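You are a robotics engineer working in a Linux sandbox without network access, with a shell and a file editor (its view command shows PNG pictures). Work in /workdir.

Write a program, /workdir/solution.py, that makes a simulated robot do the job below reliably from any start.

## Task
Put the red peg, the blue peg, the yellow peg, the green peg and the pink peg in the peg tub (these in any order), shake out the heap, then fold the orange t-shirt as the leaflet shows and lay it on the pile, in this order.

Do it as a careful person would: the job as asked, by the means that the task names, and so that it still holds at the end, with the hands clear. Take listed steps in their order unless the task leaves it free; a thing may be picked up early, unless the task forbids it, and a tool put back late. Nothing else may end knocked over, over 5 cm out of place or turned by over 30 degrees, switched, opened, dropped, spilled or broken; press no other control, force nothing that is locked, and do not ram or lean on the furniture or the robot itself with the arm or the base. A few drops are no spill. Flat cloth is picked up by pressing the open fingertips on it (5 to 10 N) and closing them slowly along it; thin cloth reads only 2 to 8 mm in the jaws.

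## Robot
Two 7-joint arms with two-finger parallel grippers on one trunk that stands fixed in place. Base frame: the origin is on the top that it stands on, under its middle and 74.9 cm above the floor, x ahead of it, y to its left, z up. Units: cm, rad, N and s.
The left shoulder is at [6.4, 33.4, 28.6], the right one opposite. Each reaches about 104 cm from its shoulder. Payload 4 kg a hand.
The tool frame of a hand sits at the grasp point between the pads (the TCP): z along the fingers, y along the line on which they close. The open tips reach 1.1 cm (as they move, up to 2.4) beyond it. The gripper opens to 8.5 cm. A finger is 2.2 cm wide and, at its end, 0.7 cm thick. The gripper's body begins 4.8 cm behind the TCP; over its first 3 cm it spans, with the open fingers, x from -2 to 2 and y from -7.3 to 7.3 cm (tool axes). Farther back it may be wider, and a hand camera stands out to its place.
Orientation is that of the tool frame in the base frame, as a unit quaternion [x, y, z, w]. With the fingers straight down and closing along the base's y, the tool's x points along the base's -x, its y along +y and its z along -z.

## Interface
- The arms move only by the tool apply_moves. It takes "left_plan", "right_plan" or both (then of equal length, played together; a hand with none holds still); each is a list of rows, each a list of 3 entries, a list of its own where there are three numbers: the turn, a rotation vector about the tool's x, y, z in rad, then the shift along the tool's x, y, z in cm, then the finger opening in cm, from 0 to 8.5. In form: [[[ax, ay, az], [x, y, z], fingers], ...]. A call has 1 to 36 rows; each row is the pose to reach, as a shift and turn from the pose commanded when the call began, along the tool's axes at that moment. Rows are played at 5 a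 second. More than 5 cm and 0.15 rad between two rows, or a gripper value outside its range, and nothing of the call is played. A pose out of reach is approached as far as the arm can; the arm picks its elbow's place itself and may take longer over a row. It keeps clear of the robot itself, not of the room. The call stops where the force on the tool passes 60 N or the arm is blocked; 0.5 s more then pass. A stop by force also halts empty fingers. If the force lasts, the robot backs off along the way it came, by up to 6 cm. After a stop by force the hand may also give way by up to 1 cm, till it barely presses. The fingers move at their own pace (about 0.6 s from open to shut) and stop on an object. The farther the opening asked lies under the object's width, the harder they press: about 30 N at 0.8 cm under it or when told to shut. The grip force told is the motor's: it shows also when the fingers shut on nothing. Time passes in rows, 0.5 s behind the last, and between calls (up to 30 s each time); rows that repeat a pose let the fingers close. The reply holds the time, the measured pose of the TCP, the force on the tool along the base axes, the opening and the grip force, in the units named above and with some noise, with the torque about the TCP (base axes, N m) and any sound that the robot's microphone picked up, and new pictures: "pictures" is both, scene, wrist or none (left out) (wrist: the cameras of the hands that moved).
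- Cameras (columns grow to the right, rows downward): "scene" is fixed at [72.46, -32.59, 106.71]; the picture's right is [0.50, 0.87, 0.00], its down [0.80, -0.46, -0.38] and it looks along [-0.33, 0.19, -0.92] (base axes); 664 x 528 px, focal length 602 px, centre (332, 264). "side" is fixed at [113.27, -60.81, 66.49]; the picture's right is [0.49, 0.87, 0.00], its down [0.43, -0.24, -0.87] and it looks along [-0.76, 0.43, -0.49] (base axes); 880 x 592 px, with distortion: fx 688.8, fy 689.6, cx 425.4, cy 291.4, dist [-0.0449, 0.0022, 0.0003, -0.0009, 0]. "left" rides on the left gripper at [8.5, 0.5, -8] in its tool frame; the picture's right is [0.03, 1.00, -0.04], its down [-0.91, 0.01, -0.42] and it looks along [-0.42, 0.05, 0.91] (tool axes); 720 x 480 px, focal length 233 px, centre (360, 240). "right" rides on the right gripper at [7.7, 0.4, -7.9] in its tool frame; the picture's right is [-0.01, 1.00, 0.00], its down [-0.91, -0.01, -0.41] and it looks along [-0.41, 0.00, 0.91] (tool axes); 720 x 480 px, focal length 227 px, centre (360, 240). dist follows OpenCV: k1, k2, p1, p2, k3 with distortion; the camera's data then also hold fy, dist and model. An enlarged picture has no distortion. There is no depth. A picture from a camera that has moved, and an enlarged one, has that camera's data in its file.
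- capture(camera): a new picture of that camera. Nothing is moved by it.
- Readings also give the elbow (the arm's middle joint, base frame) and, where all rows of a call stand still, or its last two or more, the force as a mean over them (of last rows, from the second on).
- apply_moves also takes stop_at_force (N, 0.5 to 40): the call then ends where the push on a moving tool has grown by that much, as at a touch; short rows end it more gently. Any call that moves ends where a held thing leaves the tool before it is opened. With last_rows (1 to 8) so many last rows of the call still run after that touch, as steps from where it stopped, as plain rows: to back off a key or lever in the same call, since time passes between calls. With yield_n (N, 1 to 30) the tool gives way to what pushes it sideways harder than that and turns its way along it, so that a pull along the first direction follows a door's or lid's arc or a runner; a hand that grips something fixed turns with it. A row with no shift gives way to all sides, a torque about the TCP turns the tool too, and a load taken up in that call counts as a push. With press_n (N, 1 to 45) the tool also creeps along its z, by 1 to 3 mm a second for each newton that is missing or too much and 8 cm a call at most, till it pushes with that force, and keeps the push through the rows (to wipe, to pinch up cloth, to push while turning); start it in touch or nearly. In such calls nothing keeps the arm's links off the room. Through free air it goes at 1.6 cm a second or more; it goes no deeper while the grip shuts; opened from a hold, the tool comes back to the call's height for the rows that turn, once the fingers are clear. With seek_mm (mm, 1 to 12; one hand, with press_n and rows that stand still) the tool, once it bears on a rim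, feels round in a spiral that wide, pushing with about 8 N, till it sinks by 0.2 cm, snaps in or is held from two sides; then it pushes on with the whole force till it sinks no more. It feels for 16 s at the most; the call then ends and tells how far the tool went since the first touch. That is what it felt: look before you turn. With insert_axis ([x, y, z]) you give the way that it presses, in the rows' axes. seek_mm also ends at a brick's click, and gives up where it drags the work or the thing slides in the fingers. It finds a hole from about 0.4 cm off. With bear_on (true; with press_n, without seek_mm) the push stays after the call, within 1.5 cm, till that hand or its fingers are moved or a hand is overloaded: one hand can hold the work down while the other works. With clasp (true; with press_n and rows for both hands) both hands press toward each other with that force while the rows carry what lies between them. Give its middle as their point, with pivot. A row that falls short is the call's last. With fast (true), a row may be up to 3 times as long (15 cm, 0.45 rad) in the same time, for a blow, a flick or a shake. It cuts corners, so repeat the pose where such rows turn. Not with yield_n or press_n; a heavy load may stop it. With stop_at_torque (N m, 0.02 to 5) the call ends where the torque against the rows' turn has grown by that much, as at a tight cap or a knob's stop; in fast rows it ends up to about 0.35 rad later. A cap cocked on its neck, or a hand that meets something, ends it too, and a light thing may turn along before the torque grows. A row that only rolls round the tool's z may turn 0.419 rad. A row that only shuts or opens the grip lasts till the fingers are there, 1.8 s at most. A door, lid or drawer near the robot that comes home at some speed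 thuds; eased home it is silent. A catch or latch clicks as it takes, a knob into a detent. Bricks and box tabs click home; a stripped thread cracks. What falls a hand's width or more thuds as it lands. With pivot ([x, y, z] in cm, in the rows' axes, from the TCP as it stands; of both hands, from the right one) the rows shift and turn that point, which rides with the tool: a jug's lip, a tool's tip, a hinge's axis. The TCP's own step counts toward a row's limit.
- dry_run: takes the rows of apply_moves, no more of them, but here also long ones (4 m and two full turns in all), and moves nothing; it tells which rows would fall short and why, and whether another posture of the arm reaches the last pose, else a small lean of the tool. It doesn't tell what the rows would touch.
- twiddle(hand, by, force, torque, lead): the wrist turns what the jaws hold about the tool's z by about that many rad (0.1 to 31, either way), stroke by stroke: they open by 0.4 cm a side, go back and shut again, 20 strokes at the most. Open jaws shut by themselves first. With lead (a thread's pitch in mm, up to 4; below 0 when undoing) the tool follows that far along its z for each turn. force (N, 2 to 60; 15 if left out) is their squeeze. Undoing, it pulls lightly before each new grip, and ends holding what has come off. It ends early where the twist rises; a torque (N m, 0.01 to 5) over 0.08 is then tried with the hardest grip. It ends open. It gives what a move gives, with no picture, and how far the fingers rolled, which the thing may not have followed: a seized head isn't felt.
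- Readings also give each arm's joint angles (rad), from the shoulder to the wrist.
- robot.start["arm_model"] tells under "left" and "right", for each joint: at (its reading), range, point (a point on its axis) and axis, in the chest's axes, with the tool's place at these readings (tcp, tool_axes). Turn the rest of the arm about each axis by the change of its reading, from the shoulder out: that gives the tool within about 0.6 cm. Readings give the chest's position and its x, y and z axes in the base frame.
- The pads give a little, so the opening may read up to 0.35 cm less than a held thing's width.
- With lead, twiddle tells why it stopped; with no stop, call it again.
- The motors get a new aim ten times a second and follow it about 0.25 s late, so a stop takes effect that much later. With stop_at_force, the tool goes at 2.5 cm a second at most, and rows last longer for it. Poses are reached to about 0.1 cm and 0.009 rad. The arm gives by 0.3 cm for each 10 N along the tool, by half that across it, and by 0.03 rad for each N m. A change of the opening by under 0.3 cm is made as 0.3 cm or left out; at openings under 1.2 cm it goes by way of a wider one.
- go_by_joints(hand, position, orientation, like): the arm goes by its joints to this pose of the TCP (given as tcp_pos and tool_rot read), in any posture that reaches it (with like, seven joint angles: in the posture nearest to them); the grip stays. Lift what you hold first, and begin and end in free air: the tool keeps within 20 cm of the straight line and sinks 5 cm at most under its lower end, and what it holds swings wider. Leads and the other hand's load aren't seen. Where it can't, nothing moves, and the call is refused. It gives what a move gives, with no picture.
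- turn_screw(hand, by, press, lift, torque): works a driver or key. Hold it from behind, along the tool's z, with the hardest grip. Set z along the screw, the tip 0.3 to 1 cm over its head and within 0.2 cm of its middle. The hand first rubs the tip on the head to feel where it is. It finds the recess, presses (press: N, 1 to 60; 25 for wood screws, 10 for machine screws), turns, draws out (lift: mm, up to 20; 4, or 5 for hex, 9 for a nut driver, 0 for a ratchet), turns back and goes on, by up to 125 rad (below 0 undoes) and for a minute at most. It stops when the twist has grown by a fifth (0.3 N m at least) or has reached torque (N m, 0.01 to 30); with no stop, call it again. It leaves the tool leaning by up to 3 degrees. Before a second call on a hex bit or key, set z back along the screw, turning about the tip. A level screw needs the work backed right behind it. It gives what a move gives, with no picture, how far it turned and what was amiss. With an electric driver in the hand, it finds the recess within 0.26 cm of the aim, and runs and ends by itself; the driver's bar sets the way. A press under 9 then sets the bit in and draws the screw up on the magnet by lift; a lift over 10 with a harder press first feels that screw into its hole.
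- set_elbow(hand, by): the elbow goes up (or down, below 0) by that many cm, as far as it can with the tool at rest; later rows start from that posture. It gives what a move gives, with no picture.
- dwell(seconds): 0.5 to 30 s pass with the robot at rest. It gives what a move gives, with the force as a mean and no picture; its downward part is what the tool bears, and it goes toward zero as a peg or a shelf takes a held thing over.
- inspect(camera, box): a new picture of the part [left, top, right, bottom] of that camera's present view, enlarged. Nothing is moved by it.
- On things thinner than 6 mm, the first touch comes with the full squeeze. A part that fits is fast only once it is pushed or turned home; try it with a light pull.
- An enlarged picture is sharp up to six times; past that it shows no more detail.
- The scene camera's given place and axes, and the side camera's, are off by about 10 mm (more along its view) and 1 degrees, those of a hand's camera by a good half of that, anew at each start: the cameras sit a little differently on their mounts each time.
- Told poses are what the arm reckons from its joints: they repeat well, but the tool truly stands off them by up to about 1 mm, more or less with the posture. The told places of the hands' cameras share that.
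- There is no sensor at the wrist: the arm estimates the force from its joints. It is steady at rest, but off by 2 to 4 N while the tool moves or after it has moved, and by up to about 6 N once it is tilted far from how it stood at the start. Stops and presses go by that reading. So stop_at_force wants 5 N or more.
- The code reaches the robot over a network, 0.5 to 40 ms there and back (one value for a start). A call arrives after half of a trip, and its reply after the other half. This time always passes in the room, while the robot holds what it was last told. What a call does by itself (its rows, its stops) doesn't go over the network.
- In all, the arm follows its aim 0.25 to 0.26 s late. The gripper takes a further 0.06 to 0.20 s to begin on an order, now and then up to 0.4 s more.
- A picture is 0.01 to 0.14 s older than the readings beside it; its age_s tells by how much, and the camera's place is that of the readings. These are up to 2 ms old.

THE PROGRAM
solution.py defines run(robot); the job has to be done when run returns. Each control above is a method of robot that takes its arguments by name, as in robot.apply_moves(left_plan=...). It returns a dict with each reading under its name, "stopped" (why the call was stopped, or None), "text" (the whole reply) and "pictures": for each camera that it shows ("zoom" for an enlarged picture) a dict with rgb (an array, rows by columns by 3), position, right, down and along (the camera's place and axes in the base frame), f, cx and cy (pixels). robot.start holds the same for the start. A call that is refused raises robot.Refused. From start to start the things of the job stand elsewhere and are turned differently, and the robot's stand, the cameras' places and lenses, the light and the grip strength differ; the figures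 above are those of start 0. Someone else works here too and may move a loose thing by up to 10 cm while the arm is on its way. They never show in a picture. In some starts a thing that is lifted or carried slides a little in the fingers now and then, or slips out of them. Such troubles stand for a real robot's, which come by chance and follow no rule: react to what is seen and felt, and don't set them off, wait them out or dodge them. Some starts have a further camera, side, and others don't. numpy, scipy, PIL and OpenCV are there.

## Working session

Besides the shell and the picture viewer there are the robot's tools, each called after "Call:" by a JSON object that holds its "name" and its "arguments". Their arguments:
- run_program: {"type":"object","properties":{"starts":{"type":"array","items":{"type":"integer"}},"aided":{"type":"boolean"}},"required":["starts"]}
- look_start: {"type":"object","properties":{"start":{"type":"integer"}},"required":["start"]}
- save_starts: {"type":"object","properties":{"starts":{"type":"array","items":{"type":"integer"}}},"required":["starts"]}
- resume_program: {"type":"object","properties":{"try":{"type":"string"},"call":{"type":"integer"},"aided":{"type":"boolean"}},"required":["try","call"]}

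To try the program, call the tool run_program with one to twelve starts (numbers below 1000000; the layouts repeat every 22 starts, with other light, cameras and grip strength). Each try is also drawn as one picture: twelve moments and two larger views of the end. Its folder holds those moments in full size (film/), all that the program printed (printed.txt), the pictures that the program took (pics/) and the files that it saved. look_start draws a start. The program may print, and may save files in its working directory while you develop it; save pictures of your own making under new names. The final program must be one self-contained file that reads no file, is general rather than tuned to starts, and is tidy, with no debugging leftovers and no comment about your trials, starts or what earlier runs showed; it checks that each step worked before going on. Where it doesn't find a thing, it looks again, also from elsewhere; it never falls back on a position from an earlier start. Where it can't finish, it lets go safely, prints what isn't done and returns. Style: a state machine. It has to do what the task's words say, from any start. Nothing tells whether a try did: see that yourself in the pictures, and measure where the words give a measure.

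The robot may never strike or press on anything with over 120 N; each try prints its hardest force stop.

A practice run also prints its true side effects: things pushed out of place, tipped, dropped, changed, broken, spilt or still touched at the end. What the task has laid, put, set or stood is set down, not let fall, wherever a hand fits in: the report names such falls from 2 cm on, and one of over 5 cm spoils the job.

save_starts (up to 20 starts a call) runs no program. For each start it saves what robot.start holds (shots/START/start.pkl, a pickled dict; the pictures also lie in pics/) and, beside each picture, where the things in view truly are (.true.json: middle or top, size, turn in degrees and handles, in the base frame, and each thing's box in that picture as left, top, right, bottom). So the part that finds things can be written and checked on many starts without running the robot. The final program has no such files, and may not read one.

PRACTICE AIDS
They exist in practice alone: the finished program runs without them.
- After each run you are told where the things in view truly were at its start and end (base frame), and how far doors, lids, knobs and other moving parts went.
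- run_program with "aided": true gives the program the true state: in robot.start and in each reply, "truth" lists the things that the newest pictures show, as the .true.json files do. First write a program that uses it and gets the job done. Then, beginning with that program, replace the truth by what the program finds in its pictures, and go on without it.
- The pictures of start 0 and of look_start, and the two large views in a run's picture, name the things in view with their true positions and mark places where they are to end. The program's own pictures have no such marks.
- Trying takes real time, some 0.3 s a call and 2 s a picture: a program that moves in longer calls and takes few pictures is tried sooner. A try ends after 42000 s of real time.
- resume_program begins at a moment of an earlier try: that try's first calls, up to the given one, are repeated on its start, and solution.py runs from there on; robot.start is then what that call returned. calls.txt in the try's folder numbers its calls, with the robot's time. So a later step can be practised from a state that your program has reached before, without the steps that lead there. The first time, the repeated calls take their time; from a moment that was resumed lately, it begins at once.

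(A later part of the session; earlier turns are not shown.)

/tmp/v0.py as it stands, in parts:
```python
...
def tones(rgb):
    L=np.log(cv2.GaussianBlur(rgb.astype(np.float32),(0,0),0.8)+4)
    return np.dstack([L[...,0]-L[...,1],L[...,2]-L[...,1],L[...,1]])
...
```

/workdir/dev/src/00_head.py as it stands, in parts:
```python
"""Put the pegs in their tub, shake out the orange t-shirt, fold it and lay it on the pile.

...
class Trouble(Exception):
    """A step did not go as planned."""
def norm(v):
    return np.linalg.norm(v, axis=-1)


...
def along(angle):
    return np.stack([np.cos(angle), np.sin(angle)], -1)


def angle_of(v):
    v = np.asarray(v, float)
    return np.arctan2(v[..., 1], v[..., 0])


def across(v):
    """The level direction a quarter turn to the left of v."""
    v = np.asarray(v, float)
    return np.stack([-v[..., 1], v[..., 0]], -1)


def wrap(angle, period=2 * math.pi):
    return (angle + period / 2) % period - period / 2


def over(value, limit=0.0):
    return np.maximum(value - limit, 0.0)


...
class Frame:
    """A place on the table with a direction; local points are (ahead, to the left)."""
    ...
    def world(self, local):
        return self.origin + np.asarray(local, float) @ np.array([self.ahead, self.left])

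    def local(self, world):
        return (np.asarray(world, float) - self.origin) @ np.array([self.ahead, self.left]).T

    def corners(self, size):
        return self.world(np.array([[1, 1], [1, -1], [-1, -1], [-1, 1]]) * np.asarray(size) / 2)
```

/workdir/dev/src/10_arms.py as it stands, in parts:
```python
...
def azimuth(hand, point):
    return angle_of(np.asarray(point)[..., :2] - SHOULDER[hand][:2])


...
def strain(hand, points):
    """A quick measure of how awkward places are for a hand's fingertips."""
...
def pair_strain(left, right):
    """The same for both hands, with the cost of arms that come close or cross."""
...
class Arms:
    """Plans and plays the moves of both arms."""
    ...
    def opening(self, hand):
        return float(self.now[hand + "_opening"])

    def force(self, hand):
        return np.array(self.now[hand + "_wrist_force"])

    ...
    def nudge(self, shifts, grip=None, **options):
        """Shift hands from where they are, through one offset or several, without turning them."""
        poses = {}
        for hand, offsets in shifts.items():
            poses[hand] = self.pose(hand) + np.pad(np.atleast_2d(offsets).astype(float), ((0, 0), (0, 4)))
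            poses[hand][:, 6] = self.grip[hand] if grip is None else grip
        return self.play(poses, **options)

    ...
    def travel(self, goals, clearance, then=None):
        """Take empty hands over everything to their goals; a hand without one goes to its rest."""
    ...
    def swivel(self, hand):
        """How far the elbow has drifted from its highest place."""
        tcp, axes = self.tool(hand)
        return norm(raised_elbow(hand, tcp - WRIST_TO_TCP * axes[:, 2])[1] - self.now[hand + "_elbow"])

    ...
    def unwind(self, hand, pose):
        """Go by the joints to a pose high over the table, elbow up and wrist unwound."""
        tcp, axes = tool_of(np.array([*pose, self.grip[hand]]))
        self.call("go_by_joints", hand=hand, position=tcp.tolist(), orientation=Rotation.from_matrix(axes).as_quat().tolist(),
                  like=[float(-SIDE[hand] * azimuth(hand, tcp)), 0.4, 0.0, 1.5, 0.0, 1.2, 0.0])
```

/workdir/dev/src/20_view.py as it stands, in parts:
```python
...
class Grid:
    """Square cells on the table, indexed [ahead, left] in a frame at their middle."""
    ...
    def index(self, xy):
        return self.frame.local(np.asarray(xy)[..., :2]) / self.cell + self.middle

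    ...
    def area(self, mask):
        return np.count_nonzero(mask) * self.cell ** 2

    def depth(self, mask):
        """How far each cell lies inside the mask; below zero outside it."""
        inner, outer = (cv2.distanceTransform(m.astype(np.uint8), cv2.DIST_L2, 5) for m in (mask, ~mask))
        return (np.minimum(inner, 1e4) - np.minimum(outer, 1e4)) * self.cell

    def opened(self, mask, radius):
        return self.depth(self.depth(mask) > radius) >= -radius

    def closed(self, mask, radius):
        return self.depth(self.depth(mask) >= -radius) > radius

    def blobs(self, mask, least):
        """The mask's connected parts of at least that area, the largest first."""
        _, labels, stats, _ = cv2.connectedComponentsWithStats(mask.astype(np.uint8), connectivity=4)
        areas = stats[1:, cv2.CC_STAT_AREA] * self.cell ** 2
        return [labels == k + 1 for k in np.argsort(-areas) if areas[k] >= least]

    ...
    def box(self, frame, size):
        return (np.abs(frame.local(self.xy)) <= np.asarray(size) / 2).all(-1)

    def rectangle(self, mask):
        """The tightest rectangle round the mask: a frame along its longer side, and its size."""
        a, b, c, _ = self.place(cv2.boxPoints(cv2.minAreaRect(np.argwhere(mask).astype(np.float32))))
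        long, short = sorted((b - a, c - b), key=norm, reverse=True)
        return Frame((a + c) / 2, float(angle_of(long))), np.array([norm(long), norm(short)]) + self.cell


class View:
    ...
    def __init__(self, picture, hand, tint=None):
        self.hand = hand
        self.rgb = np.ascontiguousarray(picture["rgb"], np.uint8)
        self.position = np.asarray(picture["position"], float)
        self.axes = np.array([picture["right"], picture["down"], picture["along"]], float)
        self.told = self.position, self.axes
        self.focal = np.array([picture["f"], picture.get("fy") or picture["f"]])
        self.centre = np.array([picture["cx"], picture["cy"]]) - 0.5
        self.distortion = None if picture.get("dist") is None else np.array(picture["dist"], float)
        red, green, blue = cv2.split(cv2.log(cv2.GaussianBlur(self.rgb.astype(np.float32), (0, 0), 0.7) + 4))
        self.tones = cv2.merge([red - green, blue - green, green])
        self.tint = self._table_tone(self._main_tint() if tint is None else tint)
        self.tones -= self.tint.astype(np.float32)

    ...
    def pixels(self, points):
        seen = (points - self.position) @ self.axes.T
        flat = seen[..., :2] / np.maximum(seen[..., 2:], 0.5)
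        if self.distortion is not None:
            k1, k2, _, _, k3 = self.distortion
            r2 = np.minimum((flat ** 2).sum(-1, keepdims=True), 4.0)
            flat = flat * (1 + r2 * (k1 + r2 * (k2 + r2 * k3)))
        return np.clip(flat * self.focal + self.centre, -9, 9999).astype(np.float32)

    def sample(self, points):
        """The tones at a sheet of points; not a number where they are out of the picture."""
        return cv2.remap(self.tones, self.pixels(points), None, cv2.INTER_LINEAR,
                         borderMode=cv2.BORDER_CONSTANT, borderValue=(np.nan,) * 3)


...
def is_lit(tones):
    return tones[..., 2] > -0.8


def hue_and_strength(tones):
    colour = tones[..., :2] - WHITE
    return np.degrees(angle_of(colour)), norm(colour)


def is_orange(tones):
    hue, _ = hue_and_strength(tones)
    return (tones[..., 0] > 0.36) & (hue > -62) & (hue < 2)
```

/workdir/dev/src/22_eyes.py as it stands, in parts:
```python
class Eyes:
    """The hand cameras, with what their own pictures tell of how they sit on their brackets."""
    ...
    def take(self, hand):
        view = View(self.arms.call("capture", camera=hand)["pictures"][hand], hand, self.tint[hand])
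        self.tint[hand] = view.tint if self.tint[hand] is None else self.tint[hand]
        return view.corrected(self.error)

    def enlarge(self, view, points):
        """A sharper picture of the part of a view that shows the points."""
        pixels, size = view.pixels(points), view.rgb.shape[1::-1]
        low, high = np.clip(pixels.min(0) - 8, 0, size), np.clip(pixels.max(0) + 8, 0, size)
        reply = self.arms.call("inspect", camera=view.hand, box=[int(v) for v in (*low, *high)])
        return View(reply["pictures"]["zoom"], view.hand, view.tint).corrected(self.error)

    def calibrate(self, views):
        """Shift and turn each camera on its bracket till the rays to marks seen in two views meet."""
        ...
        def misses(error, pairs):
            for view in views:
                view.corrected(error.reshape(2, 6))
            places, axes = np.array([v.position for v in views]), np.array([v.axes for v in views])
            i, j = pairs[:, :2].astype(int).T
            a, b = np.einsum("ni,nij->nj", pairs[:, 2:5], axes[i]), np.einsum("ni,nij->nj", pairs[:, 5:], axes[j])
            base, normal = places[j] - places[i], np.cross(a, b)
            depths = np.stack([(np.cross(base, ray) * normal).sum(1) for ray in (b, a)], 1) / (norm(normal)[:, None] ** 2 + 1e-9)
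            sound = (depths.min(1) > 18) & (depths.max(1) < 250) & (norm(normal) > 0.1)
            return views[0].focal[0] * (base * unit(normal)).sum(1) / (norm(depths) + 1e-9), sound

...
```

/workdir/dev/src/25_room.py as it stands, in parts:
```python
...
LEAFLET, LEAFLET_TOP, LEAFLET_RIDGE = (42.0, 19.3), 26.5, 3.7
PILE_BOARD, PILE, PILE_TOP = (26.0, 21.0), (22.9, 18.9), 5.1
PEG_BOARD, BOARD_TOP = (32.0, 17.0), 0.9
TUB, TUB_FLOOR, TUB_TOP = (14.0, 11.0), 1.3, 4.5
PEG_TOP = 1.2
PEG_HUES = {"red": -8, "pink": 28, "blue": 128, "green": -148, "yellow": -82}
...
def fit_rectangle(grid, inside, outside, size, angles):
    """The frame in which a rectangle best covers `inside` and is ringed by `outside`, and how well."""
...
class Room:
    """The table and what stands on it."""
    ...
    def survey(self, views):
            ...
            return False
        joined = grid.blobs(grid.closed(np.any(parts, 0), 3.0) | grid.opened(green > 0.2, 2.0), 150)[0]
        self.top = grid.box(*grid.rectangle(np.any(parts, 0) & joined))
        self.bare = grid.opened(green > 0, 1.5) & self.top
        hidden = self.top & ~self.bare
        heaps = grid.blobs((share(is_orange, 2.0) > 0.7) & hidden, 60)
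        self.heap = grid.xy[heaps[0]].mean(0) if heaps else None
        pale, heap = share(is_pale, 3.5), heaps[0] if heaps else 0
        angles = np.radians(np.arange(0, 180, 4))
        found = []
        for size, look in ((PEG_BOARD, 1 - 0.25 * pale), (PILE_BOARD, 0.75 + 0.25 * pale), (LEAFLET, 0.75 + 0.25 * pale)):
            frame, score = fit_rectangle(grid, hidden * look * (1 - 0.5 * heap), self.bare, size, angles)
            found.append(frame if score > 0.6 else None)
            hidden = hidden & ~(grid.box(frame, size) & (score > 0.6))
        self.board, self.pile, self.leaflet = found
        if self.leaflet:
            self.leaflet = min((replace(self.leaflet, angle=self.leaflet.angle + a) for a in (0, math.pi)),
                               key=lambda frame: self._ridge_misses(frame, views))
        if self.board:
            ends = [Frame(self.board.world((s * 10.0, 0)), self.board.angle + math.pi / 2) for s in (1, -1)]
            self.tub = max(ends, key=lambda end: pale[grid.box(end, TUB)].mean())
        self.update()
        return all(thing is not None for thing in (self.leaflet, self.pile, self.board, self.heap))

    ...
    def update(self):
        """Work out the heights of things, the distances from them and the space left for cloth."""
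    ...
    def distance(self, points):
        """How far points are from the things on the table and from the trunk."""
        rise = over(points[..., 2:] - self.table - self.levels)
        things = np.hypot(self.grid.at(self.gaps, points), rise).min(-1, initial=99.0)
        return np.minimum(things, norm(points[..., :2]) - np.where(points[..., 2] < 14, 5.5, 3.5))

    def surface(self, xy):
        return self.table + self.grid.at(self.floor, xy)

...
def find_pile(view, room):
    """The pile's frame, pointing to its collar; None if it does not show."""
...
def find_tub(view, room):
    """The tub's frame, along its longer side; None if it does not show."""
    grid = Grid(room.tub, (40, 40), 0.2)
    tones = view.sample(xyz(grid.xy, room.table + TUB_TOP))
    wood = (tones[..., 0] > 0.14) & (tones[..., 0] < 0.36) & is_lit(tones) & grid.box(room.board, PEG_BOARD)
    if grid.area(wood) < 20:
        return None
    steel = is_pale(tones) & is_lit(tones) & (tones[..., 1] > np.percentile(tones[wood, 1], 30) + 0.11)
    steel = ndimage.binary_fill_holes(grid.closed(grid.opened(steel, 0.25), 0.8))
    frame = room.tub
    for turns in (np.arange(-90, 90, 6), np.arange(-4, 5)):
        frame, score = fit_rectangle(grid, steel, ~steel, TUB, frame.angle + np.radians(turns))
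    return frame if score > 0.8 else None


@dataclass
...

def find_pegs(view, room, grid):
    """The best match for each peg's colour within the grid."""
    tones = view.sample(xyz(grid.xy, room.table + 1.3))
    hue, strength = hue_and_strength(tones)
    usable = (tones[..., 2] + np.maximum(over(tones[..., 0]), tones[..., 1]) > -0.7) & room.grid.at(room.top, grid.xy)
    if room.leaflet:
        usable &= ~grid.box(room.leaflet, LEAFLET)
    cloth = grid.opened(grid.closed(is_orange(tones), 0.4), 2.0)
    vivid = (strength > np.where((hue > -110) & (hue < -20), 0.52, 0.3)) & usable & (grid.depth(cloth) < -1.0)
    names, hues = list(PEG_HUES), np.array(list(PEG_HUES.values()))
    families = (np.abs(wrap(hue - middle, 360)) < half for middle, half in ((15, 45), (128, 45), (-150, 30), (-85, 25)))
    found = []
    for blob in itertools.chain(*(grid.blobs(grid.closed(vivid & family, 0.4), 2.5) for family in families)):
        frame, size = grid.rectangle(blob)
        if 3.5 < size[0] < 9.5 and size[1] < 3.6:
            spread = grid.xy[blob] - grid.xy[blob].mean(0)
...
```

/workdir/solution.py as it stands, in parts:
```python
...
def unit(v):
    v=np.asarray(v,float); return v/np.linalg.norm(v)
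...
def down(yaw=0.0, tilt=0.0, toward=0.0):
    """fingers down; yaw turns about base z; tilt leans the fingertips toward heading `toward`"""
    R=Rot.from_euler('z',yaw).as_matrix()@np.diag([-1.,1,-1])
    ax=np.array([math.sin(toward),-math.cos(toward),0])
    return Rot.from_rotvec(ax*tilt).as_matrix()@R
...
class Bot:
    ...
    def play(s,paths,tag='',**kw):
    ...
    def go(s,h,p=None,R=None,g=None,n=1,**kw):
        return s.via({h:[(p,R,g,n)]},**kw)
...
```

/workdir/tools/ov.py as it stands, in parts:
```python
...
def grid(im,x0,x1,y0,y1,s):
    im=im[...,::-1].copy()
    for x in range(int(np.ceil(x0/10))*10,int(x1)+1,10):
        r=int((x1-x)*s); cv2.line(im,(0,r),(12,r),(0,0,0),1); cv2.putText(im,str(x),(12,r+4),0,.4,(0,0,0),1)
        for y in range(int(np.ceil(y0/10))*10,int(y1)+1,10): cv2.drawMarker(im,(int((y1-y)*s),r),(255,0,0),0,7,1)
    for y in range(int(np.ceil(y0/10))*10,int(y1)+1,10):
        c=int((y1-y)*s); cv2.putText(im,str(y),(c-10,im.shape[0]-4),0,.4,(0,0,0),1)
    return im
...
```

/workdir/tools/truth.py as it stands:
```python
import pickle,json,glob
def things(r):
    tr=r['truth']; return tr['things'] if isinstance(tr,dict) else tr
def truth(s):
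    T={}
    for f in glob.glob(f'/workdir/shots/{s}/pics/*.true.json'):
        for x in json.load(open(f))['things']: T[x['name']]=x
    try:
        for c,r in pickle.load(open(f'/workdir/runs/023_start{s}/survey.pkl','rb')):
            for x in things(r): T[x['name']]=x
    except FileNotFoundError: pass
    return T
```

```bash
cd /workdir; python3 - <<'E'
p='/workdir/dev/src/20_view.py'; s=open(p).read()
a=s.index('        if self.distortion is not None'); b=s.index('        return np.clip(flat')
s=s[:a]+s[b:]
s=s.replace('''        self.distortion = None if picture.get("dist") is None else np.array(picture["dist"], float)
''','')
s=s.replace('''self.focal = np.array([picture["f"], picture.get("fy") or picture["f"]])''','''self.focal = float(picture["f"])''')
open(p,'w').write(s)
p='/workdir/dev/src/22_eyes.py'; s=open(p).read(); s=s.replace('views[0].focal[0]','views[0].focal'); open(p,'w').write(s)
p='/workdir/dev/src/25_room.py'; s=open(p).read()
a=s.index('        angles = np.radians(np.arange(0, 180, 4))'); b=s.index('        if self.leaflet:\n            self.leaflet = min')
s=s[:a]+'''        looks = {PEG_BOARD: 1 - 0.25 * pale, PILE_BOARD: 0.75 + 0.25 * pale, LEAFLET: 0.75 + 0.25 * pale}

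        def explain(left, sizes):
            choices = [(0.0, {})]
            for size in sizes:
                frame, score = fit_rectangle(grid, left * looks[size], self.bare, size, np.radians(np.arange(0, 180, 4)))
                if score > 0.6:
                    rest, frames = explain(left * ~grid.box(frame, size), sizes - {size})
                    choices.append((score + rest, {size: frame, **frames}))
            return max(choices, key=lambda choice: choice[0])

        self.board, self.pile, self.leaflet = map(explain(hidden * (1 - 0.5 * heap), set(looks))[1].get, looks)
'''+s[b:]
s=s.replace('''    steel = ndimage.binary_fill_holes(grid.closed(grid.opened(steel, 0.25), 0.8))
    frame = room.tub
    for turns in (np.arange(-90, 90, 6), np.arange(-4, 5)):
        frame, score = fit_rectangle(grid, steel, ~steel, TUB, frame.angle + np.radians(turns))
    return frame if score > 0.8 else None
''','''    steel = ndimage.binary_fill_holes(grid.closed(grid.opened(steel, 0.25), 0.8))
    unsure = ~steel & (~is_lit(tones) | (hue_and_strength(tones)[1] > 0.45))
    frame = room.tub
    for turns in (np.arange(-90, 90, 6), np.arange(-4, 5)):
        frame, score = fit_rectangle(grid, steel + 0.6 * unsure, ~steel, TUB, frame.angle + np.radians(turns))
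    return frame if score > 0.8 else None
''')
open(p,'w').write(s)
E
python3 /tmp/v2.py | cut -c1-150 | grep -v green
cat > dev/src/30_shirt.py <<'E'
# ---------------------------------------------------------------- the shirt

# The flat shirt in its own frame: from the middle of the hem toward the collar, and to the left.
HEM, ARMPIT, LOWER_CUFF, CUFF, SHOULDER_TIP, NECK = (
    np.array(p) for p in ((0, 15.35), (25.3, 15.35), (24.2, 18.3), (33.3, 23.0), (37.5, 15.35), (41.0, 6.0)))
MIRROR = np.array([1.0, -1.0])
HALF_OUTLINE = np.array([HEM, ARMPIT, LOWER_CUFF, CUFF, SHOULDER_TIP, (39.0, 9.0), NECK, (39.8, 2.0)])
OUTLINE = np.concatenate([HALF_OUTLINE, HALF_OUTLINE[::-1] * MIRROR])
DIAGONAL = 51.0


@dataclass
class Spot:
    """A place to pinch the cloth, and the way into the cloth from there."""
    at: np.ndarray
    inward: np.ndarray
    opening: float = 4.2
    slack: float = deg(90)
    thickness: float = 0.0


class Shirt:
    """The shirt as it lies in one view."""

    def __init__(self, view, room, grid):
        self.grid, self.view = grid, view
        self.tones = view.sample(xyz(grid.xy, room.table + 0.5))
        hue, strength = hue_and_strength(self.tones)
        allowed = room.grid.at((room.heights < PILE_TOP + 0.1) & (room.inland > -0.5), grid.xy)
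        if room.leaflet:
            allowed &= ~grid.box(room.leaflet, np.subtract(LEAFLET, 3))
        orange = grid.opened(is_orange(self.tones) & (self.tones[..., 2] > -2.2) & allowed, 0.3)
        yellow = (np.abs(hue + 78) < 20) & (strength > 0.45) & (self.tones[..., 2] > -0.3) & allowed
        parts = grid.blobs(grid.closed(orange, 0.5), 60)
        self.found = bool(parts)
        if self.found:
            self.sun = yellow & grid.closed(parts[0], 4.0)
            self.mask = ndimage.binary_fill_holes(grid.blobs(grid.closed(parts[0] | self.sun, 0.5), 60)[0])
            self.points = grid.xy[self.mask]
            self.centre, self.area = self.points.mean(0), grid.area(self.mask)
            edge = cv2.findContours(self.mask.astype(np.uint8), cv2.RETR_EXTERNAL, cv2.CHAIN_APPROX_NONE)[0][0]
            self.outline = grid.place(edge[:, 0, ::-1])

    def spot(self, point, inset=1.6):
        """A pinch a little way in from a point of the outline."""
        inward = unit(self.points[norm(self.points - point) < 5].mean(0) - point)
        return Spot(point + inset * inward, inward)

    def farthest(self, point):
        return self.outline[np.argmax(norm(self.outline - point))]

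    def outermost(self, direction):
        return self.outline[np.argmax(self.outline @ direction)]


class Places:
    """Every frame worth trying on the table, so that the costs of all can be worked out at once."""

    def __init__(self, room, step=3, turns=24):
        self.room = room
        xy = room.grid.xy[::step, ::step][((room.clear > 0) & (room.inland > 0))[::step, ::step]]
        xy = xy[(xy[:, 0] > 0) & (norm(xy) < 100)]
        self.origin = np.repeat(xy, turns, 0)
        self.angle = np.tile(np.arange(turns) * 2 * math.pi / turns, len(xy))
        self.ahead = along(self.angle)

    def keep(self, which):
        self.origin, self.angle, self.ahead = self.origin[which], self.angle[which], self.ahead[which]

    def at(self, local, height=0.0):
        return xyz(self.origin + local[0] * self.ahead + local[1] * across(self.ahead), height)

    def crowding(self, outline):
        """Drop the frames where cloth of this outline has too little room; returns the cost of the others."""
        room = self.room
        trouble = 0.25 * over(2.0, room.clear) ** 2 + 0.2 * over(2.5, room.inland) ** 2 + 0.25 * room.floor
        trouble += 0.03 * over(7.0, np.minimum(room.clear, room.inland))
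        rim = [a + (b - a) * f for a, b in zip(outline, np.roll(outline, -1, 0))
               for f in np.arange(0, 1, 1 / math.ceil(norm(b - a) / 7))]
        cost = sum(room.grid.at(trouble, self.at(p)) for p in [*rim, np.mean(outline, 0)])
        best = np.argsort(cost)[:2500]
        self.keep(best)
        return cost[best]

    def one_hand(self, *points):
        return np.min([sum(strain(hand, self.at(p)) for p in points) for hand in HANDS], 0)

    def two_hands(self, local, side, height=0.0):
        """The strain with the left hand at a local point, mirrored if `side` is -1, and the right one opposite."""
        return pair_strain(self.at((local[0], side * local[1]), height), self.at((local[0], -side * local[1]), height))

    def best(self, cost):
        k = int(np.argmin(cost))
        return float(cost[k]), Frame(self.origin[k], float(self.angle[k]))


E
cat > dev/src/40_cloth.py <<'E'
# ---------------------------------------------------------------- handling cloth

class Cloth:
    """Pinches, lifts, shakes and lays cloth."""

    def __init__(self, arms, room):
        self.arms, self.room = arms, room

    def holds(self, hand):
        return self.arms.grip[hand] == 0 and self.arms.opening(hand) > 0.08

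    def check_held(self, hands):
        if not all(map(self.holds, hands)):
            raise Trouble("the cloth left the fingers")

    def over_spot(self, spot, height):
        level = self.room.surface(spot.at + np.outer([-0.5, 0, 0.5], spot.inward) * spot.opening).max()
        return Way(xyz(spot.at, level + spot.thickness + height), spot.opening, float(angle_of(spot.inward)), spot.slack)

    def pinch(self, spots, then, clearance=10.0):
        """Press the open fingertips on each spot and close them along the cloth."""
        arms = self.arms
        presses = {hand: self.over_spot(spot, 0.15) for hand, spot in spots.items()}
        arms.travel({hand: self.over_spot(spot, 5.0) for hand, spot in spots.items()}, clearance,
                    {hand: [presses[hand]] + then[hand] for hand in spots})
        arms.go({hand: [way] for hand, way in presses.items()}, then, pace=(1.8, 0.1), hold=1)
        pressed = {hand: np.r_[presses[hand].at, arms.pose(hand)[3:]] for hand in spots}
        for attempt in range(3):
            shut = {}
            for hand, pose in pressed.items():
                jaws = across(along(pose[3]))
                slide = 0.3 * pose[6] * (jaws @ spots[hand].inward) * jaws
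                shut[hand] = [pose + [*slide, -0.3, 0, 0, 0, -pose[6]]]
            arms.play(shut)
            pressed = {hand: pose + [*(0.7 * spots[hand].inward), -0.12, 0, 0, 0, 0.5]
                       for hand, pose in pressed.items() if not self.holds(hand)}
            if not pressed:
                return
            if attempt < 2:
                arms.play({hand: [pose + [0, 0, 2, 0, 0, 0, 0]] * 3 + [pose] * 2 for hand, pose in pressed.items()})
        raise Trouble("the fingers closed on nothing")

    def let_go(self, hands, opening=4.0):
        self.arms.nudge({hand: 0.3 * UP for hand in hands}, grip=opening)
        self.arms.go({hand: [Way(self.arms.tip(hand) + 7 * UP, opening, self.arms.pose(hand)[3] + math.pi / 2,
                                 tilt=deg(63), cant=deg(56))] for hand in hands})

    def line(self):
        """The middle of the two hands, the direction from the right to the left one, and their distance."""
        left, right = (self.arms.tip(hand) for hand in HANDS)
        return (left + right) / 2, float(angle_of(left - right)), float(norm(left - right))

    @staticmethod
    def abreast(start, *stops):
        """Both hands' ways through stops given like `line`, with the arms never crossing."""
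        stops = [np.r_[middle, math.pi / 2 + wrap(angle - math.pi / 2), span] for middle, angle, span in (start, *stops)]
        ways = {hand: [] for hand in HANDS}
        for a, b in zip(stops, stops[1:]):
            count = max(1, math.ceil(norm(b[:3] - a[:3]) / 22), math.ceil(abs(b[3] - a[3]) / deg(25)))
            for stop, hand in itertools.product(np.linspace(a, b, count + 1)[1:], HANDS):
                ways[hand].append(Way(stop[:3] + SIDE[hand] * xyz(along(stop[3]) * stop[4] / 2, 0.0), turn=(b[3] - a[3]) / count))
        return ways

    def stretch(self, widest):
        """Draw the hands apart till the cloth is taut."""
        middle, angle, span = self.line()
        if widest > span + 1:
            self.arms.go(self.abreast(self.line(), (middle, angle, widest)), pace=(1.2, 0.1), stop_at_force=6)
        self.check_held(HANDS)
        return self.line()[2] - 1.2

    def shake(self, hands, direction, size, times):
        beat = size * np.array([[*direction, -1.0], [*direction, -1.0], [0, 0, 0], [0, 0, 0]])
        self.arms.nudge({hand: np.tile(beat, (times, 1)) for hand in hands}, pace=(14.0, 0.3))
        self.check_held(hands)


E
cat > dev/src/50_job.py <<'E'
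# ---------------------------------------------------------------- the job

# Where the hands are, ahead of where they end and above the table, while hanging cloth is laid down.
LAY_BY_HEM = ((41, 44), (41, 38), (38, 32), (5, 2.2), (0, 1.2))
LAY_BY_SLEEVES = ((31.5, 42), (31.5, 33), (28.5, 28), (4.5, 8), (0.5, 6), (0, 0.8))
LAY_BY_DIAGONAL = ((27, 34), (27, 24), (4, 2.5), (0, 1.5))
LAY_BY_ONE_END = ((40, 52), (40, 44), (3, 5), (0, 2))
TUB_SLOTS = ((-3.3, 0.0), (3.3, 0.0), (0.0, 0.0), (-1.7, PEG_TOP), (1.7, PEG_TOP))


class Job:
    """The state machine. Each state is a method that does one step, checks it and returns the next state."""

    def __init__(self, robot):
        self.room = Room()
        self.arms = Arms(robot, self.room)
        self.eyes = Eyes(self.arms)
        self.cloth = Cloth(self.arms, self.room)
        self.undone = ["put the pegs in the tub", "shake out the heap", "fold the t-shirt", "lay it on the pile"]
        self.fallback = self.survey
        self.visits = {}
        self.views = []
        self.stowed = set()
        self.peg = self.shirt = self.laid = self.bench = None

    def run(self):
        state = self.survey
        while state:
            try:
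                state = state()
            except Trouble as trouble:
                print(f"{state.__name__}: {trouble}")
                state = self.recover if self.again("recover", 14) else self.stop if self.again("stop", 1) else None
        if self.undone:
            print("Not done: " + "; ".join(self.undone))

    def again(self, what, most):
        """Count an attempt at something; false once there have been more than `most`."""
        self.visits[what] = self.visits.get(what, 0) + 1
        return self.visits[what] <= most

    # ---- getting out of trouble

    def recover(self):
        self.clear_hands()
        return self.fallback

    def stop(self):
        self.clear_hands()

    def clear_hands(self):
        """Set down whatever is held, open the fingers and take both hands to their rests."""
        arms, room = self.arms, self.room
        full = [hand for hand in HANDS if arms.grip[hand] < 2 and arms.opening(hand) > arms.grip[hand] + 0.08]
        for hand in full:
            free = room.grid.xy[(room.clear > 6) & (room.inland > 6)]
            place = free[np.argmin(norm(free - arms.tip(hand)[:2]) + 5 * strain(hand, xyz(free, 0.0)))]
            heights = max(arms.tip(hand)[2], room.table + 8), room.surface(place) + 0.8
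            if self.again("set down", 4):
                arms.go({hand: [Way(xyz(place, z), arms.grip[hand]) for z in heights]})
        self.visits["set down"] = 0
        arms.nudge({hand: 0.3 * UP for hand in HANDS}, grip=4.0)
        for hand in sorted(HANDS, key=lambda h: -arms.tip(h)[2]):
            tip = arms.tip(hand)
            back = xyz(along(azimuth(hand, tip)), 0.0) * np.clip(48 - norm(tip[:2] - SHOULDER[hand][:2]), -25, 12)
            if tip[2] < 30 and self.again("back off", 2):
                arms.nudge({hand: [5 * UP + 0.1 * back, (34 - tip[2]) * UP + back]})
        self.visits["back off"] = 0
        for hand in sorted(HANDS, key=lambda h: SIDE[h] * arms.tip(h)[1]):
            arms.unwind(hand, [*REST[hand], azimuth(hand, REST[hand]), 0, 0])

    # ---- looking

    def look(self, points, height, clearance=14.0):
        """A view of places on the table from about that far above them."""
        points = xyz(points, self.room.table)
        way = Way((points.min(0) + points.max(0)) / 2 + height * UP, 4.0, sees=points)
        hand = min(HANDS, key=lambda h: self.arms.cost({h: [way]}) + 0.005 * norm(self.arms.tip(h) - way.at))
        self.arms.travel({hand: way}, clearance)
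        return self.eyes.take(hand)

    def survey(self):
        arms = self.arms
        if not self.again("survey", 3):
            return self.stop
        arms.nudge({hand: over(41.0, arms.tip(hand)[2]) * UP for hand in HANDS}, grip=4.0, pace=BRISK)
        shift = 7.0 * (self.visits["survey"] - 1)
        for k, (x, y, z, heading, tilt) in enumerate(((48, 25, 48, 0, 40), (40, 22, 46, 90, 22), (44, 24, 35, -50, 14))):
            poses = {hand: [x + shift, SIDE[hand] * (y + shift), z, SIDE[hand] * deg(heading),
                            *(deg(tilt) * along(SIDE[hand] * deg(heading)))] for hand in HANDS}
            if k == 0:
                for hand in sorted(HANDS, key=lambda h: SIDE[h] * arms.tip(h)[1]):
                    arms.unwind(hand, poses[hand])
            else:
                arms.play({hand: [np.array([*pose, 4.0])] for hand, pose in poses.items()}, BRISK, hold=1)
            self.views += [self.eyes.take(hand) for hand in HANDS]
        self.eyes.calibrate(self.views)
        return self.touch_table if self.room.survey(self.views) else self.survey

    def touch_table(self):
        """Feel for the table's height at a bare place."""
        arms, room = self.arms, self.room
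        bare = room.grid.depth(room.bare & (room.clear > 0))
        places = xyz(room.grid.xy[bare > 5], 0.0)
        costs = {hand: strain(hand, places) + 0.03 * norm(places[:, :2] - room.heap) + 0.3 * over(11.0, bare[bare > 5])
                 for hand in HANDS}
        hand = min(HANDS, key=lambda h: costs[h].min())
        place = places[np.argmin(costs[hand])]
        arms.travel({hand: Way(place + 2.5 * UP, 0.0, 0.0, deg(90), tilt=0.0)}, 16.0)
        if not arms.nudge({hand: -5.5 * UP}, pace=(0.25, 0.1), stop_at_force=6):
            raise Trouble("the table was not felt")
        room.table = arms.tip(hand)[2] + 0.13
        arms.nudge({hand: 4 * UP})
        return self.study_pile

    def study_pile(self):
        room = self.room
        self.fallback = self.study_pile
        if not self.again("study pile", 3):
            return self.survey
        self.views.append(self.look(room.pile.corners((34, 30)), 24.0 + 8 * self.visits["study pile"], 16.0))
        self.eyes.calibrate(self.views)
        pile = find_pile(self.views[-1], room)
        if not pile:
            return self.study_pile
        room.pile = pile
        room.update()
        return self.choose_peg

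    # ---- pegs

    def choose_peg(self):
        """See which pegs are in the tub and pick the next one."""
        room = self.room
        self.fallback = self.choose_peg
        doubts = self.visits.get("look for pegs", 0)
        view = self.look(room.board.corners((36, 30)) + 8 * min(doubts, 1) * along(2.0 * doubts), 38.0 + 4 * doubts, 16.0)
        tub = find_tub(view, room)
        room.tub = tub or room.tub
        room.update()
        pegs = find_pegs(view, room, Grid(room.board, (76, 66), 0.2), skip=room.tub)
        self.stowed -= set(pegs)
        if not (tub and (pegs or len(self.stowed) == len(PEG_HUES))) and self.again("look for pegs", 4):
            return self.choose_peg
        if tub and pegs and self.again("peg", 14):
            self.peg = min(pegs.values(), key=lambda p: (self.visits.get(p.colour, 0), norm(p.frame.origin - tub.origin)))
            return self.take_peg
        if len(self.stowed) < len(PEG_HUES):
            return self.stop
        self.undone.pop(0)
        return self.choose_bench

    def take_peg(self):
        arms, peg = self.arms, self.peg
        self.again(peg.colour, 0)

        def way(height):
            return Way(xyz(peg.frame.origin, peg.foot + height), 4.0, peg.frame.angle + math.pi / 2, deg(15), deg(42), deg(16))

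        for _ in range(3):
            hand = min(HANDS, key=lambda h: arms.cost({h: [way(9.0), way(0.5)]}))
            arms.travel({hand: way(9.0)}, 14.0, {hand: [way(0.5)]})
            aimed, peg = peg, find_pegs(self.eyes.take(hand), self.room, Grid(peg.frame, (30, 30), 0.1),
                                        skip=self.room.tub).get(peg.colour)
            if not peg:
                return self.choose_peg
            off = np.abs(aimed.frame.local(peg.frame.origin))
            if off[1] < 0.8 and off[0] < 0.8 + (7.4 - peg.length) / 2:
                peg = peg if peg.length > aimed.length - 0.4 else aimed
                break
        arms.go({hand: [way(3.0)]}, {hand: [way(0.5)]})
        arms.go({hand: [way(0.5)]}, pace=GENTLE, stop_at_force=9)
        arms.nudge({hand: -0.2 * UP}, grip=0.6)
        if not 0.8 < arms.opening(hand) < 2.6:
            arms.nudge({hand: [0.3 * UP, 0.3 * UP, 8 * UP]}, grip=4.0)
            return self.choose_peg
        arms.go({hand: [replace(way(8.0), grip=0.6)]})
        return self.stow_peg

    def stow_peg(self):
        arms, room = self.arms, self.room
        hand = min(HANDS, key=arms.grip.get)
        slot, layer = TUB_SLOTS[min(len(self.stowed), 4)]

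        def way(height):
            return Way(xyz(room.tub.world((slot, 0)), room.table + height), 0.6, room.tub.angle, tilt=deg(28), cant=deg(16))

        for _ in range(3):
            arms.travel({hand: way(11.0)}, 9.0, {hand: [way(TUB_FLOOR)]})
            tub = find_tub(self.eyes.take(hand), room)
            if not tub or norm(tub.origin - room.tub.origin) < 1.5:
                break
            room.tub = tub
            room.update()
        if arms.opening(hand) < 0.8:
            raise Trouble("the peg left the fingers")
        arms.go({hand: [way(TUB_TOP + 1.5)]}, {hand: [way(TUB_FLOOR)]})
        arms.go({hand: [way(TUB_FLOOR + layer + 0.4)]}, pace=GENTLE, stop_at_force=7)
        arms.nudge({hand: 0.1 * UP}, grip=2.7)
        arms.go({hand: [replace(way(8.0), grip=2.7)]})
        self.stowed.add(self.peg.colour)
        return self.choose_peg

E
cat > dev/src/60_spread.py <<'E'
    # ---- shaking out and spreading

    def choose_bench(self):
        """Pick the place where the shirt is to lie for folding."""
        room = self.room
        places = Places(room, 2, 48)
        cost = 2 * places.crowding(OUTLINE)
        for point, mirror in itertools.product((HEM, CUFF), (1, MIRROR)):
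            cost += 0.5 * places.one_hand(point * mirror, (point[0], 0))
        cost += np.min([places.two_hands(CUFF, s) + places.two_hands((2, 21), s, 40) for s in (1, -1)], 0)
        cost += np.min([places.two_hands((1, 6), s) + places.two_hands((38, 6), s) for s in (1, -1)], 0)
        cost += np.min([places.two_hands((21, 6.6), s) + self.pile_pull(s)[0] for s in (1, -1)], 0)
        self.bench = places.best(cost)[1]
        self.laid = Frame(room.heap, 0.0).corners((34, 34))
        self.fallback = self.shake_out
        return self.shake_out

    def pile_pull(self, side):
        """The cost of laying the folded shirt on the pile, and where the pile should stand for that."""
        pile = self.room.pile
        choices = []
        for pull in (0, 8, 12, 16, 20, 24, 28):
            frame = replace(pile, origin=pile.origin + pull * unit((50.0, 0.0) - pile.origin))
            cost = sum(pair_strain(*xyz(frame.world([(v, -6.6 * side), (v, 6.6 * side)]), z)) for v, z in ((14, 30), (-9, 6)))
            choices.append((min(cost, 30.0) + 0.12 * pull + (pull > 0), frame))
        return min(choices, key=lambda choice: choice[0])

    def see_shirt(self):
        """Look at where the shirt was left, and from elsewhere if it is not all in view."""
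        room, points = self.room, self.laid
        for attempt in range(4):
            view = self.look(points, 46.0)
            shirt = Shirt(view, room, Grid(Frame(points.mean(0), 0.0), (110, 110), 0.5))
            if not shirt.found:
                points = Frame(self.bench.world((20, 0)) + 20 * along(2.1 * attempt), 0.0).corners((50, 50))
                continue
            frame, size = shirt.grid.rectangle(shirt.mask)
            rim = shirt.grid.depth(shirt.mask)
            self.laid = points = cv2.convexHull((shirt.outline + 3 * unit(shirt.outline - shirt.centre)).astype(np.float32))[::3, 0]
            if np.mean(~(shirt.tones[(rim < -0.9) & (rim > -2), 2] > -1.3)) < 0.03 or attempt > 1:
                view = self.eyes.enlarge(view, xyz(frame.corners(size + 4), room.table))
                self.shirt = Shirt(view, room, Grid(Frame(frame.origin, 0.0), (72, 72), 0.125))
                if self.shirt.found:
                    return self.shirt
        raise Trouble("the t-shirt is not to be seen")

    def trail(self, spot, shakes):
        """Lift the shirt by one spot, shake it and draw it out on the table; returns where the spot ends."""
        arms, cloth, table = self.arms, self.cloth, self.room.table
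        places = Places(self.room)
        cost = places.crowding(np.array([(-2, 4), (48, 8), (48, -8), (-2, -4)]))
        cost += np.minimum(pair_strain(places.at((0, 0)), places.at((46, 0))), pair_strain(places.at((46, 0)), places.at((0, 0))))
        cost += 0.05 * norm(places.at((23, 0))[:, :2] - self.bench.world((20, 0)))
        (_, lane), hand = min(((places.best(cost + arms.cost({h: [cloth.over_spot(spot, 0.0)]}) + strain(h, places.at((0, 0)))
                                            + strain(h, places.at((40, 0), 52))), h) for h in HANDS), key=lambda c: c[0][0])
        top = xyz(lane.world((28, 0)), table + 55)
        lift = [Way(xyz(spot.at, table + 14)), Way((xyz(spot.at, table + 24) + top) / 2), Way(top)]
        lay = [Way(xyz(lane.world((ahead, 0)), table + height)) for ahead, height in LAY_BY_ONE_END]
        lay[-1].at[2] += self.room.surface(lane.origin) - table
        cloth.pinch({hand: spot}, {hand: lift}, 16.0)
        arms.go({hand: lift}, {hand: lay}, pace=BRISK)
        if shakes:
            cloth.shake([hand], -0.4 * along(azimuth(hand, top)), 10.0, shakes)
        arms.go({hand: lay}, pace=(4.4, 0.14))
        cloth.check_held([hand])
        self.laid = lane.world([(-4, 8), (52, 12), (52, -12), (-4, -8)])
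        cloth.let_go([hand], 5.5)
        return lane.origin

    def shake_out(self):
        """Hanging from any spot, the shirt's lowest point is an end of it; from that end, the opposite one."""
        if not self.again("shake out", 5):
            return self.stop
        shirt = self.see_shirt()
        rim = [shirt.spot(shirt.outermost(along(a)), 2.0) for a in np.radians(np.arange(0, 360, 30))]
        held = self.trail(min(rim, key=lambda spot: min(strain(h, xyz(spot.at, 0.0)) for h in HANDS)
                              + 0.5 * over(10.0, self.room.grid.at(self.room.clear, spot.at))
                              - 0.1 * norm(spot.at - shirt.centre)), 3)
        shirt = self.see_shirt()
        held = self.trail(shirt.spot(shirt.farthest(held)), 1)
        shirt = self.see_shirt()
        tail = shirt.farthest(held)
        self.relay([shirt.spot(tail), shirt.spot(shirt.farthest(tail))], DIAGONAL + 1, LAY_BY_DIAGONAL,
                   np.array([(-2, 25), (26, 10), (26, -10), (-2, -25)]),
                   lambda places: 0.5 * places.one_hand((20, 0)))
        return self.judge

    def relay(self, spots, widest, path, outline, wish, flip=None):
        """Lift the shirt by two spots, draw them taut, shake it and lay it down again.

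        It is laid where its outline has room and `wish` costs least, turned over or not if `flip`
        tells; returns a frame between the two spots that points into the cloth, and their distance.
        """
        arms, cloth, table = self.arms, self.cloth, self.room.table
        places = Places(self.room, 2, 24)
        cost = places.crowding(outline)
        cost += wish(places)
        half, choices = widest / 2 - 3, []
        for pair in (spots, spots[::-1]):
            grasp = dict(zip(HANDS, pair))
            picking = arms.cost({hand: [cloth.over_spot(spot, 0.0)] for hand, spot in grasp.items()})
            picking += pair_strain(xyz(pair[0].at, 0.0), xyz(pair[1].at, 0.0))
            lying = np.sign(across(self.shirt.centre - (pair[0].at + pair[1].at) / 2) @ (pair[0].at - pair[1].at))
            for side in (1, -1) if flip is None else (-lying if flip else lying,):
                laying = sum(places.two_hands((ahead, half), side, height) for ahead, height in (path[0], path[-1]))
                choices.append((*places.best(cost + picking + laying), side, grasp))
        _, frame, side, grasp = min(choices, key=lambda choice: choice[0])
        left, right = grasp["left"].at, grasp["right"].at
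        middle, angle, span = (left + right) / 2, float(angle_of(left - right)), float(norm(left - right))
        final = frame.angle + side * math.pi / 2
        top = xyz(frame.world((0.6 * path[0][0], 0)), table + path[0][1] + 5)
        lift = cloth.abreast((xyz(middle, table), angle, span), (xyz(0.8 * middle + 0.2 * top[:2], table + 18), angle, span),
                             (top, final, span))
        cloth.pinch(grasp, lift)
        self.laid = frame.world(outline)
        arms.go(lift, pace=(7.0, 0.2))
        cloth.check_held(HANDS)
        span = cloth.stretch(widest)
        cloth.shake(HANDS, -0.7 * np.sign(frame.ahead[0] + 1e-6) * frame.ahead, 4.5, 2)
        floor = self.room.surface(frame.world([(0, span / 2), (0, -span / 2)])).max()
        arms.go(cloth.abreast(cloth.line(), *[(xyz(frame.world((ahead, 0)), (table if ahead else floor) + height), final, span)
                                              for ahead, height in path]))
        cloth.check_held(HANDS)
        cloth.let_go(HANDS)
        return frame, span

E
cat > dev/src/90_tail.py <<'E'

def run(robot):
    Job(robot).run()
E
python3 - <<'E'
p='/workdir/dev/src/25_room.py'; s=open(p).read()
s=s.replace('''def find_pegs(view, room, grid):
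    """The best match for each peg's colour within the grid."""''','''def find_pegs(view, room, grid, skip):
    """The best match for each peg's colour within the grid, outside the tub at `skip`."""''')
s=s.replace('''    if room.leaflet:
        usable &= ~grid.box(room.leaflet, LEAFLET)
''','''    usable &= ~grid.box(room.leaflet, LEAFLET) & ~grid.box(skip, TUB)
''')
open(p,'w').write(s)
E
cat > dev/hooks.py <<'E'


# ======== development hooks
import os, time, pickle, traceback, builtins
_lf = open("log.txt", "a"); _t0 = time.time(); _S = {"n": 0, "truth": {}, "t": 0, "pic": 0, "job": None}
def print(*a, **k):
    _lf.write(" ".join(str(x) for x in a) + "\n"); _lf.flush()
def _r(v, n=1): return np.round(np.asarray(v, float), n).tolist()
_call = Arms.call
def _logged(self, control, **kw):
    _S["n"] += 1
    try: rep = _call(self, control, **kw)
    except Trouble as e:
        print("   REFUSED", control, e); raise
    _S["t"] = self.now["t"]
    if "truth" in rep:
        tr = rep["truth"]; tr = tr["things"] if isinstance(tr, dict) else tr
        for x in tr: _S["truth"][x["name"]] = dict(x, call=_S["n"])
    rows = len(kw.get("left_plan") or kw.get("right_plan") or [])
    o = f"   c{_S['n']} [{time.time()-_t0:.0f}s] t={self.now['t']} {control[:7]}{rows or ''}"
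    for h in HANDS:
        if h + "_plan" in kw or kw.get("hand") == h:
            p = self.pose(h)
            o += f" {h[0].upper()}{_r(p[:3])} h{math.degrees(p[3]):.0f} l{_r(np.degrees(p[4:6]),0)} o{self.opening(h)} F{_r(self.force(h),0)} sw{self.swivel(h):.0f}".replace(", ", ",").replace(".0,", ",").replace(".0]", "]")
    extra = [l for l in rep["text"].split("\n") if not l.startswith(("t:", "left_", "right_", "chest", "left joints", "right joints", "taken", "truth")) and "times; it has" not in l]
    if extra and control == "apply_moves": o += " !! " + " / ".join(extra)[:260] + f" qL{self.now['left_joint angles']} qR{self.now['right_joint angles']}" * ("reach" in rep["text"])
    if control in ("capture", "inspect"):
        _S["pic"] += 1; pic = dict(next(iter(rep["pictures"].values())))
        pic["rgb"] = cv2.imencode(".jpg", np.asarray(pic["rgb"], np.uint8)[..., ::-1], [cv2.IMWRITE_JPEG_QUALITY, 97, cv2.IMWRITE_JPEG_SAMPLING_FACTOR, cv2.IMWRITE_JPEG_SAMPLING_FACTOR_444])[1]
        pickle.dump(dict(pic=pic, hand=kw["camera"], truth=_S["truth"], state=_S.get("state"), zoom=control == "inspect", mem=_memory()), open(f"p{_S['n']:03d}.pkl", "wb"))
        sh = _S["truth"].get("orange t-shirt")
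        if sh and control == "inspect": o += f" # open {sh['lies_open']} top {sh['top_z']} own {[_r(c[:2],0) for c in sh['own_corners']]} neck {_r(sh['neck'],0)}"
    print(o)
    return rep
Arms.call = _logged
def _plain(v): return ("F", v.origin, v.angle) if isinstance(v, Frame) else v
def _memory():
    j = _S["job"]
    if j is None: return None
    r = j.room
    return dict(room={k: _plain(getattr(r, k)) for k in ("table", "leaflet", "pile", "board", "tub", "heap")}, top=np.packbits(r.top), bare=np.packbits(r.bare),
                error=j.eyes.error, tint=j.eyes.tint, grip=dict(j.arms.grip),
                job={k: _plain(v) for k, v in vars(j).items() if k not in ("room", "arms", "eyes", "cloth", "views", "shirt", "peg", "fallback") and not callable(v)})
def _wrap_state(name):
    f = getattr(Job, name)
    def g(self, *a, **k):
        _S["state"] = name; print(f"== {name} t={_S['t']} c{_S['n']}")
        out = f(self, *a, **k)
        if name in ("survey", "touch_table", "study_pile"): print("   room", {k: (_r(v.origin), round(math.degrees(v.angle))) if isinstance(v, Frame) else v for k, v in vars(self.room).items() if k in ("table", "leaflet", "pile", "board", "tub", "heap")})
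        if name == "choose_bench": print("   bench", _r(self.bench.origin), round(math.degrees(self.bench.angle)))
        return out
    g.__name__ = name; setattr(Job, name, g)
for _n, _f in list(vars(Job).items()):
    if callable(_f) and not isinstance(_f, staticmethod) and _n not in ("__init__", "run", "again", "look", "see_shirt", "pile_pull") and not _n.startswith("_"): _wrap_state(_n)
_plan = Arms.plan
def _lplan(self, ways, from_here=True):
    t = time.process_time(); out = _plan(self, ways, from_here)
    if from_here and out[1] > 5: print(f"   plan worst {out[1]:.1f} {time.process_time()-t:.2f}s", {h: [_r(w.at, 0) for w in ws] for h, ws in ways.items()} if out[1] > 15 else "")
    return out
Arms.plan = _lplan
def run(robot):
    try:
        _S["job"] = job = Job(robot)
        job.run()
    except Exception:
        print(traceback.format_exc())
    print(f"END t={_S['t']} real={time.time()-_t0:.0f} cpu={time.process_time():.0f}")
E
cat > dev/aid1.py <<'E'
    def judge(self):
        shirt = self.see_shirt()
        own = np.array(_S["truth"]["orange t-shirt"]["own_corners"])[:, :2]
        pts = [shirt.outline[np.argmin(norm(shirt.outline - c))] for c in own[:2]]
        print("   hem corner depth", [_r(norm(p - c)) for p, c in zip(pts, own)])
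        return None

E
cat > build.sh <<'E'
#!/bin/sh
cd /workdir
if [ "$1" = final ]; then cat dev/src/*.py > solution.py; else cat dev/src/[0-8]*.py $EXTRA dev/src/90_tail.py dev/hooks.py $AFTER > solution.py; fi
python3 -c "import ast;ast.parse(open('/workdir/solution.py').read())"; wc -l solution.py
E
chmod +x build.sh; EXTRA=dev/aid1.py ./build.sh
```

```text
0 True 0.6s leaf [-1.5 -0.2]1 pile [1.5 0.1]1 board [-0.2 -0.7]0 tub [-0.1 -0.7]0 heap [0. 0.]
    pile [-0.6 -0.4]3 tub [-0.8 -0.1]0
1 True 0.6s leaf ([-19.  10.],100) pile [-0.5  2.4]-2 board [-0.5 -0.4]-2 tub [-0.5 -0.1]-2 heap [-0. -0.]
    pile [ 1.2 -0.3]0 tub [ 0.7 -0.4]2
3 True 0.5s leaf [-0.5  0.2]0 pile [ 0.8 -0.3]-1 board ([ 29. -23.],96) tub [ 0.3 -0.5]1 heap [ 1. -0.]
    pile [ 0.7 -0.4]2 tub [ 0.6 -0.1]1
4 True 0.5s leaf [-1.   0.6]1 pile [ 0.8 -0.6]-2 board ([ 23. -20.],88) tub [-0.6 -0.8]1 heap [-0.  0.]
    pile [-0.3 -0.3]2 tub [ 0.2 -0.6]1
10 True 0.5s leaf [5.  2.1]3 pile [ 1.6 -0.3]-2 board [-0.  -0.9]0 tub [-0.1 -1. ]0 heap [0. 0.]
    pile [0.6 0.3]2 tub [ 0.6 -0.2]3
13 True 0.5s leaf [-0.8  1.3]-2 pile [2.6 0.6]-1 board [-0.5 -0.1]3 tub [-1.  -0.1]3 heap [0. 0.]
    pile [-0.5  0.4]-1 tub [-0.8  0.8]-1
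14 True 0.5s leaf ([26. 46.],180) pile [-47.5 -41.8]-3 board [-0.4 -0.2]1 tub ([ 16. -22.],90) heap [4. 0.]
    pile [-44.4 -30.4]22 tub NONE
16 True 0.5s leaf [-0.3 -1. ]-2 pile ([-24.  -1.],124) board [ 0.  -0.5]-1 tub [-0.1 -0.5]-1 heap [0. 0.]
    pile ([-25.   0.],308) tub [-0.  -0.8]-1
17 True 0.5s leaf ([-15.  18.],84) pile [0.4 1.5]-3 board [-1.2 -0.1]0 tub ([ 18. -17.],266) heap [0. 1.]
    pile [0.7 0.4]0 tub ([ 18. -16.],266)
19 True 0.5s leaf ([-14.  25.],88) pile [-0.7  1. ]-3 board [-1.7 -0.3]1 tub ([ 18. -18.],90) heap [-1.  1.]
    pile [ 0.5 -0.5]0 tub ([ 18. -18.],90)
20 True 0.5s leaf ([-16.  37.],76) pile [-0.4  1. ]-6 board ([ 22. -11.],172) tub ([ 12. -10.],262) heap [-0.  1.]
    pile [-0.1 -0.6]3 tub ([ 13. -11.],264)
21 True 0.5s leaf [0.1 0.3]1 pile ([58. 32.],0) board [ 1.2 -0.5]-2 tub [ 1.3 -0.1]-2 heap [0. 0.]
    pile ([57. 31.],183) tub [0.  0.1]-0
1404 solution.py
```

```bash
cd /workdir; cat > dev/upto_pegs.py <<'E'
_cb = Job.choose_bench
def _only(self):
    _cb(self); return None
Job.choose_bench = _only
E
EXTRA=dev/aid1.py AFTER=dev/upto_pegs.py ./build.sh; wc -l dev/src/*
```

```text
1408 solution.py
   88 dev/src/00_head.py
  353 dev/src/10_arms.py
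  134 dev/src/20_view.py
   52 dev/src/22_eyes.py
  198 dev/src/25_room.py
   96 dev/src/30_shirt.py
   77 dev/src/40_cloth.py
  203 dev/src/50_job.py
  126 dev/src/60_spread.py
    3 dev/src/90_tail.py
 1330 total
```

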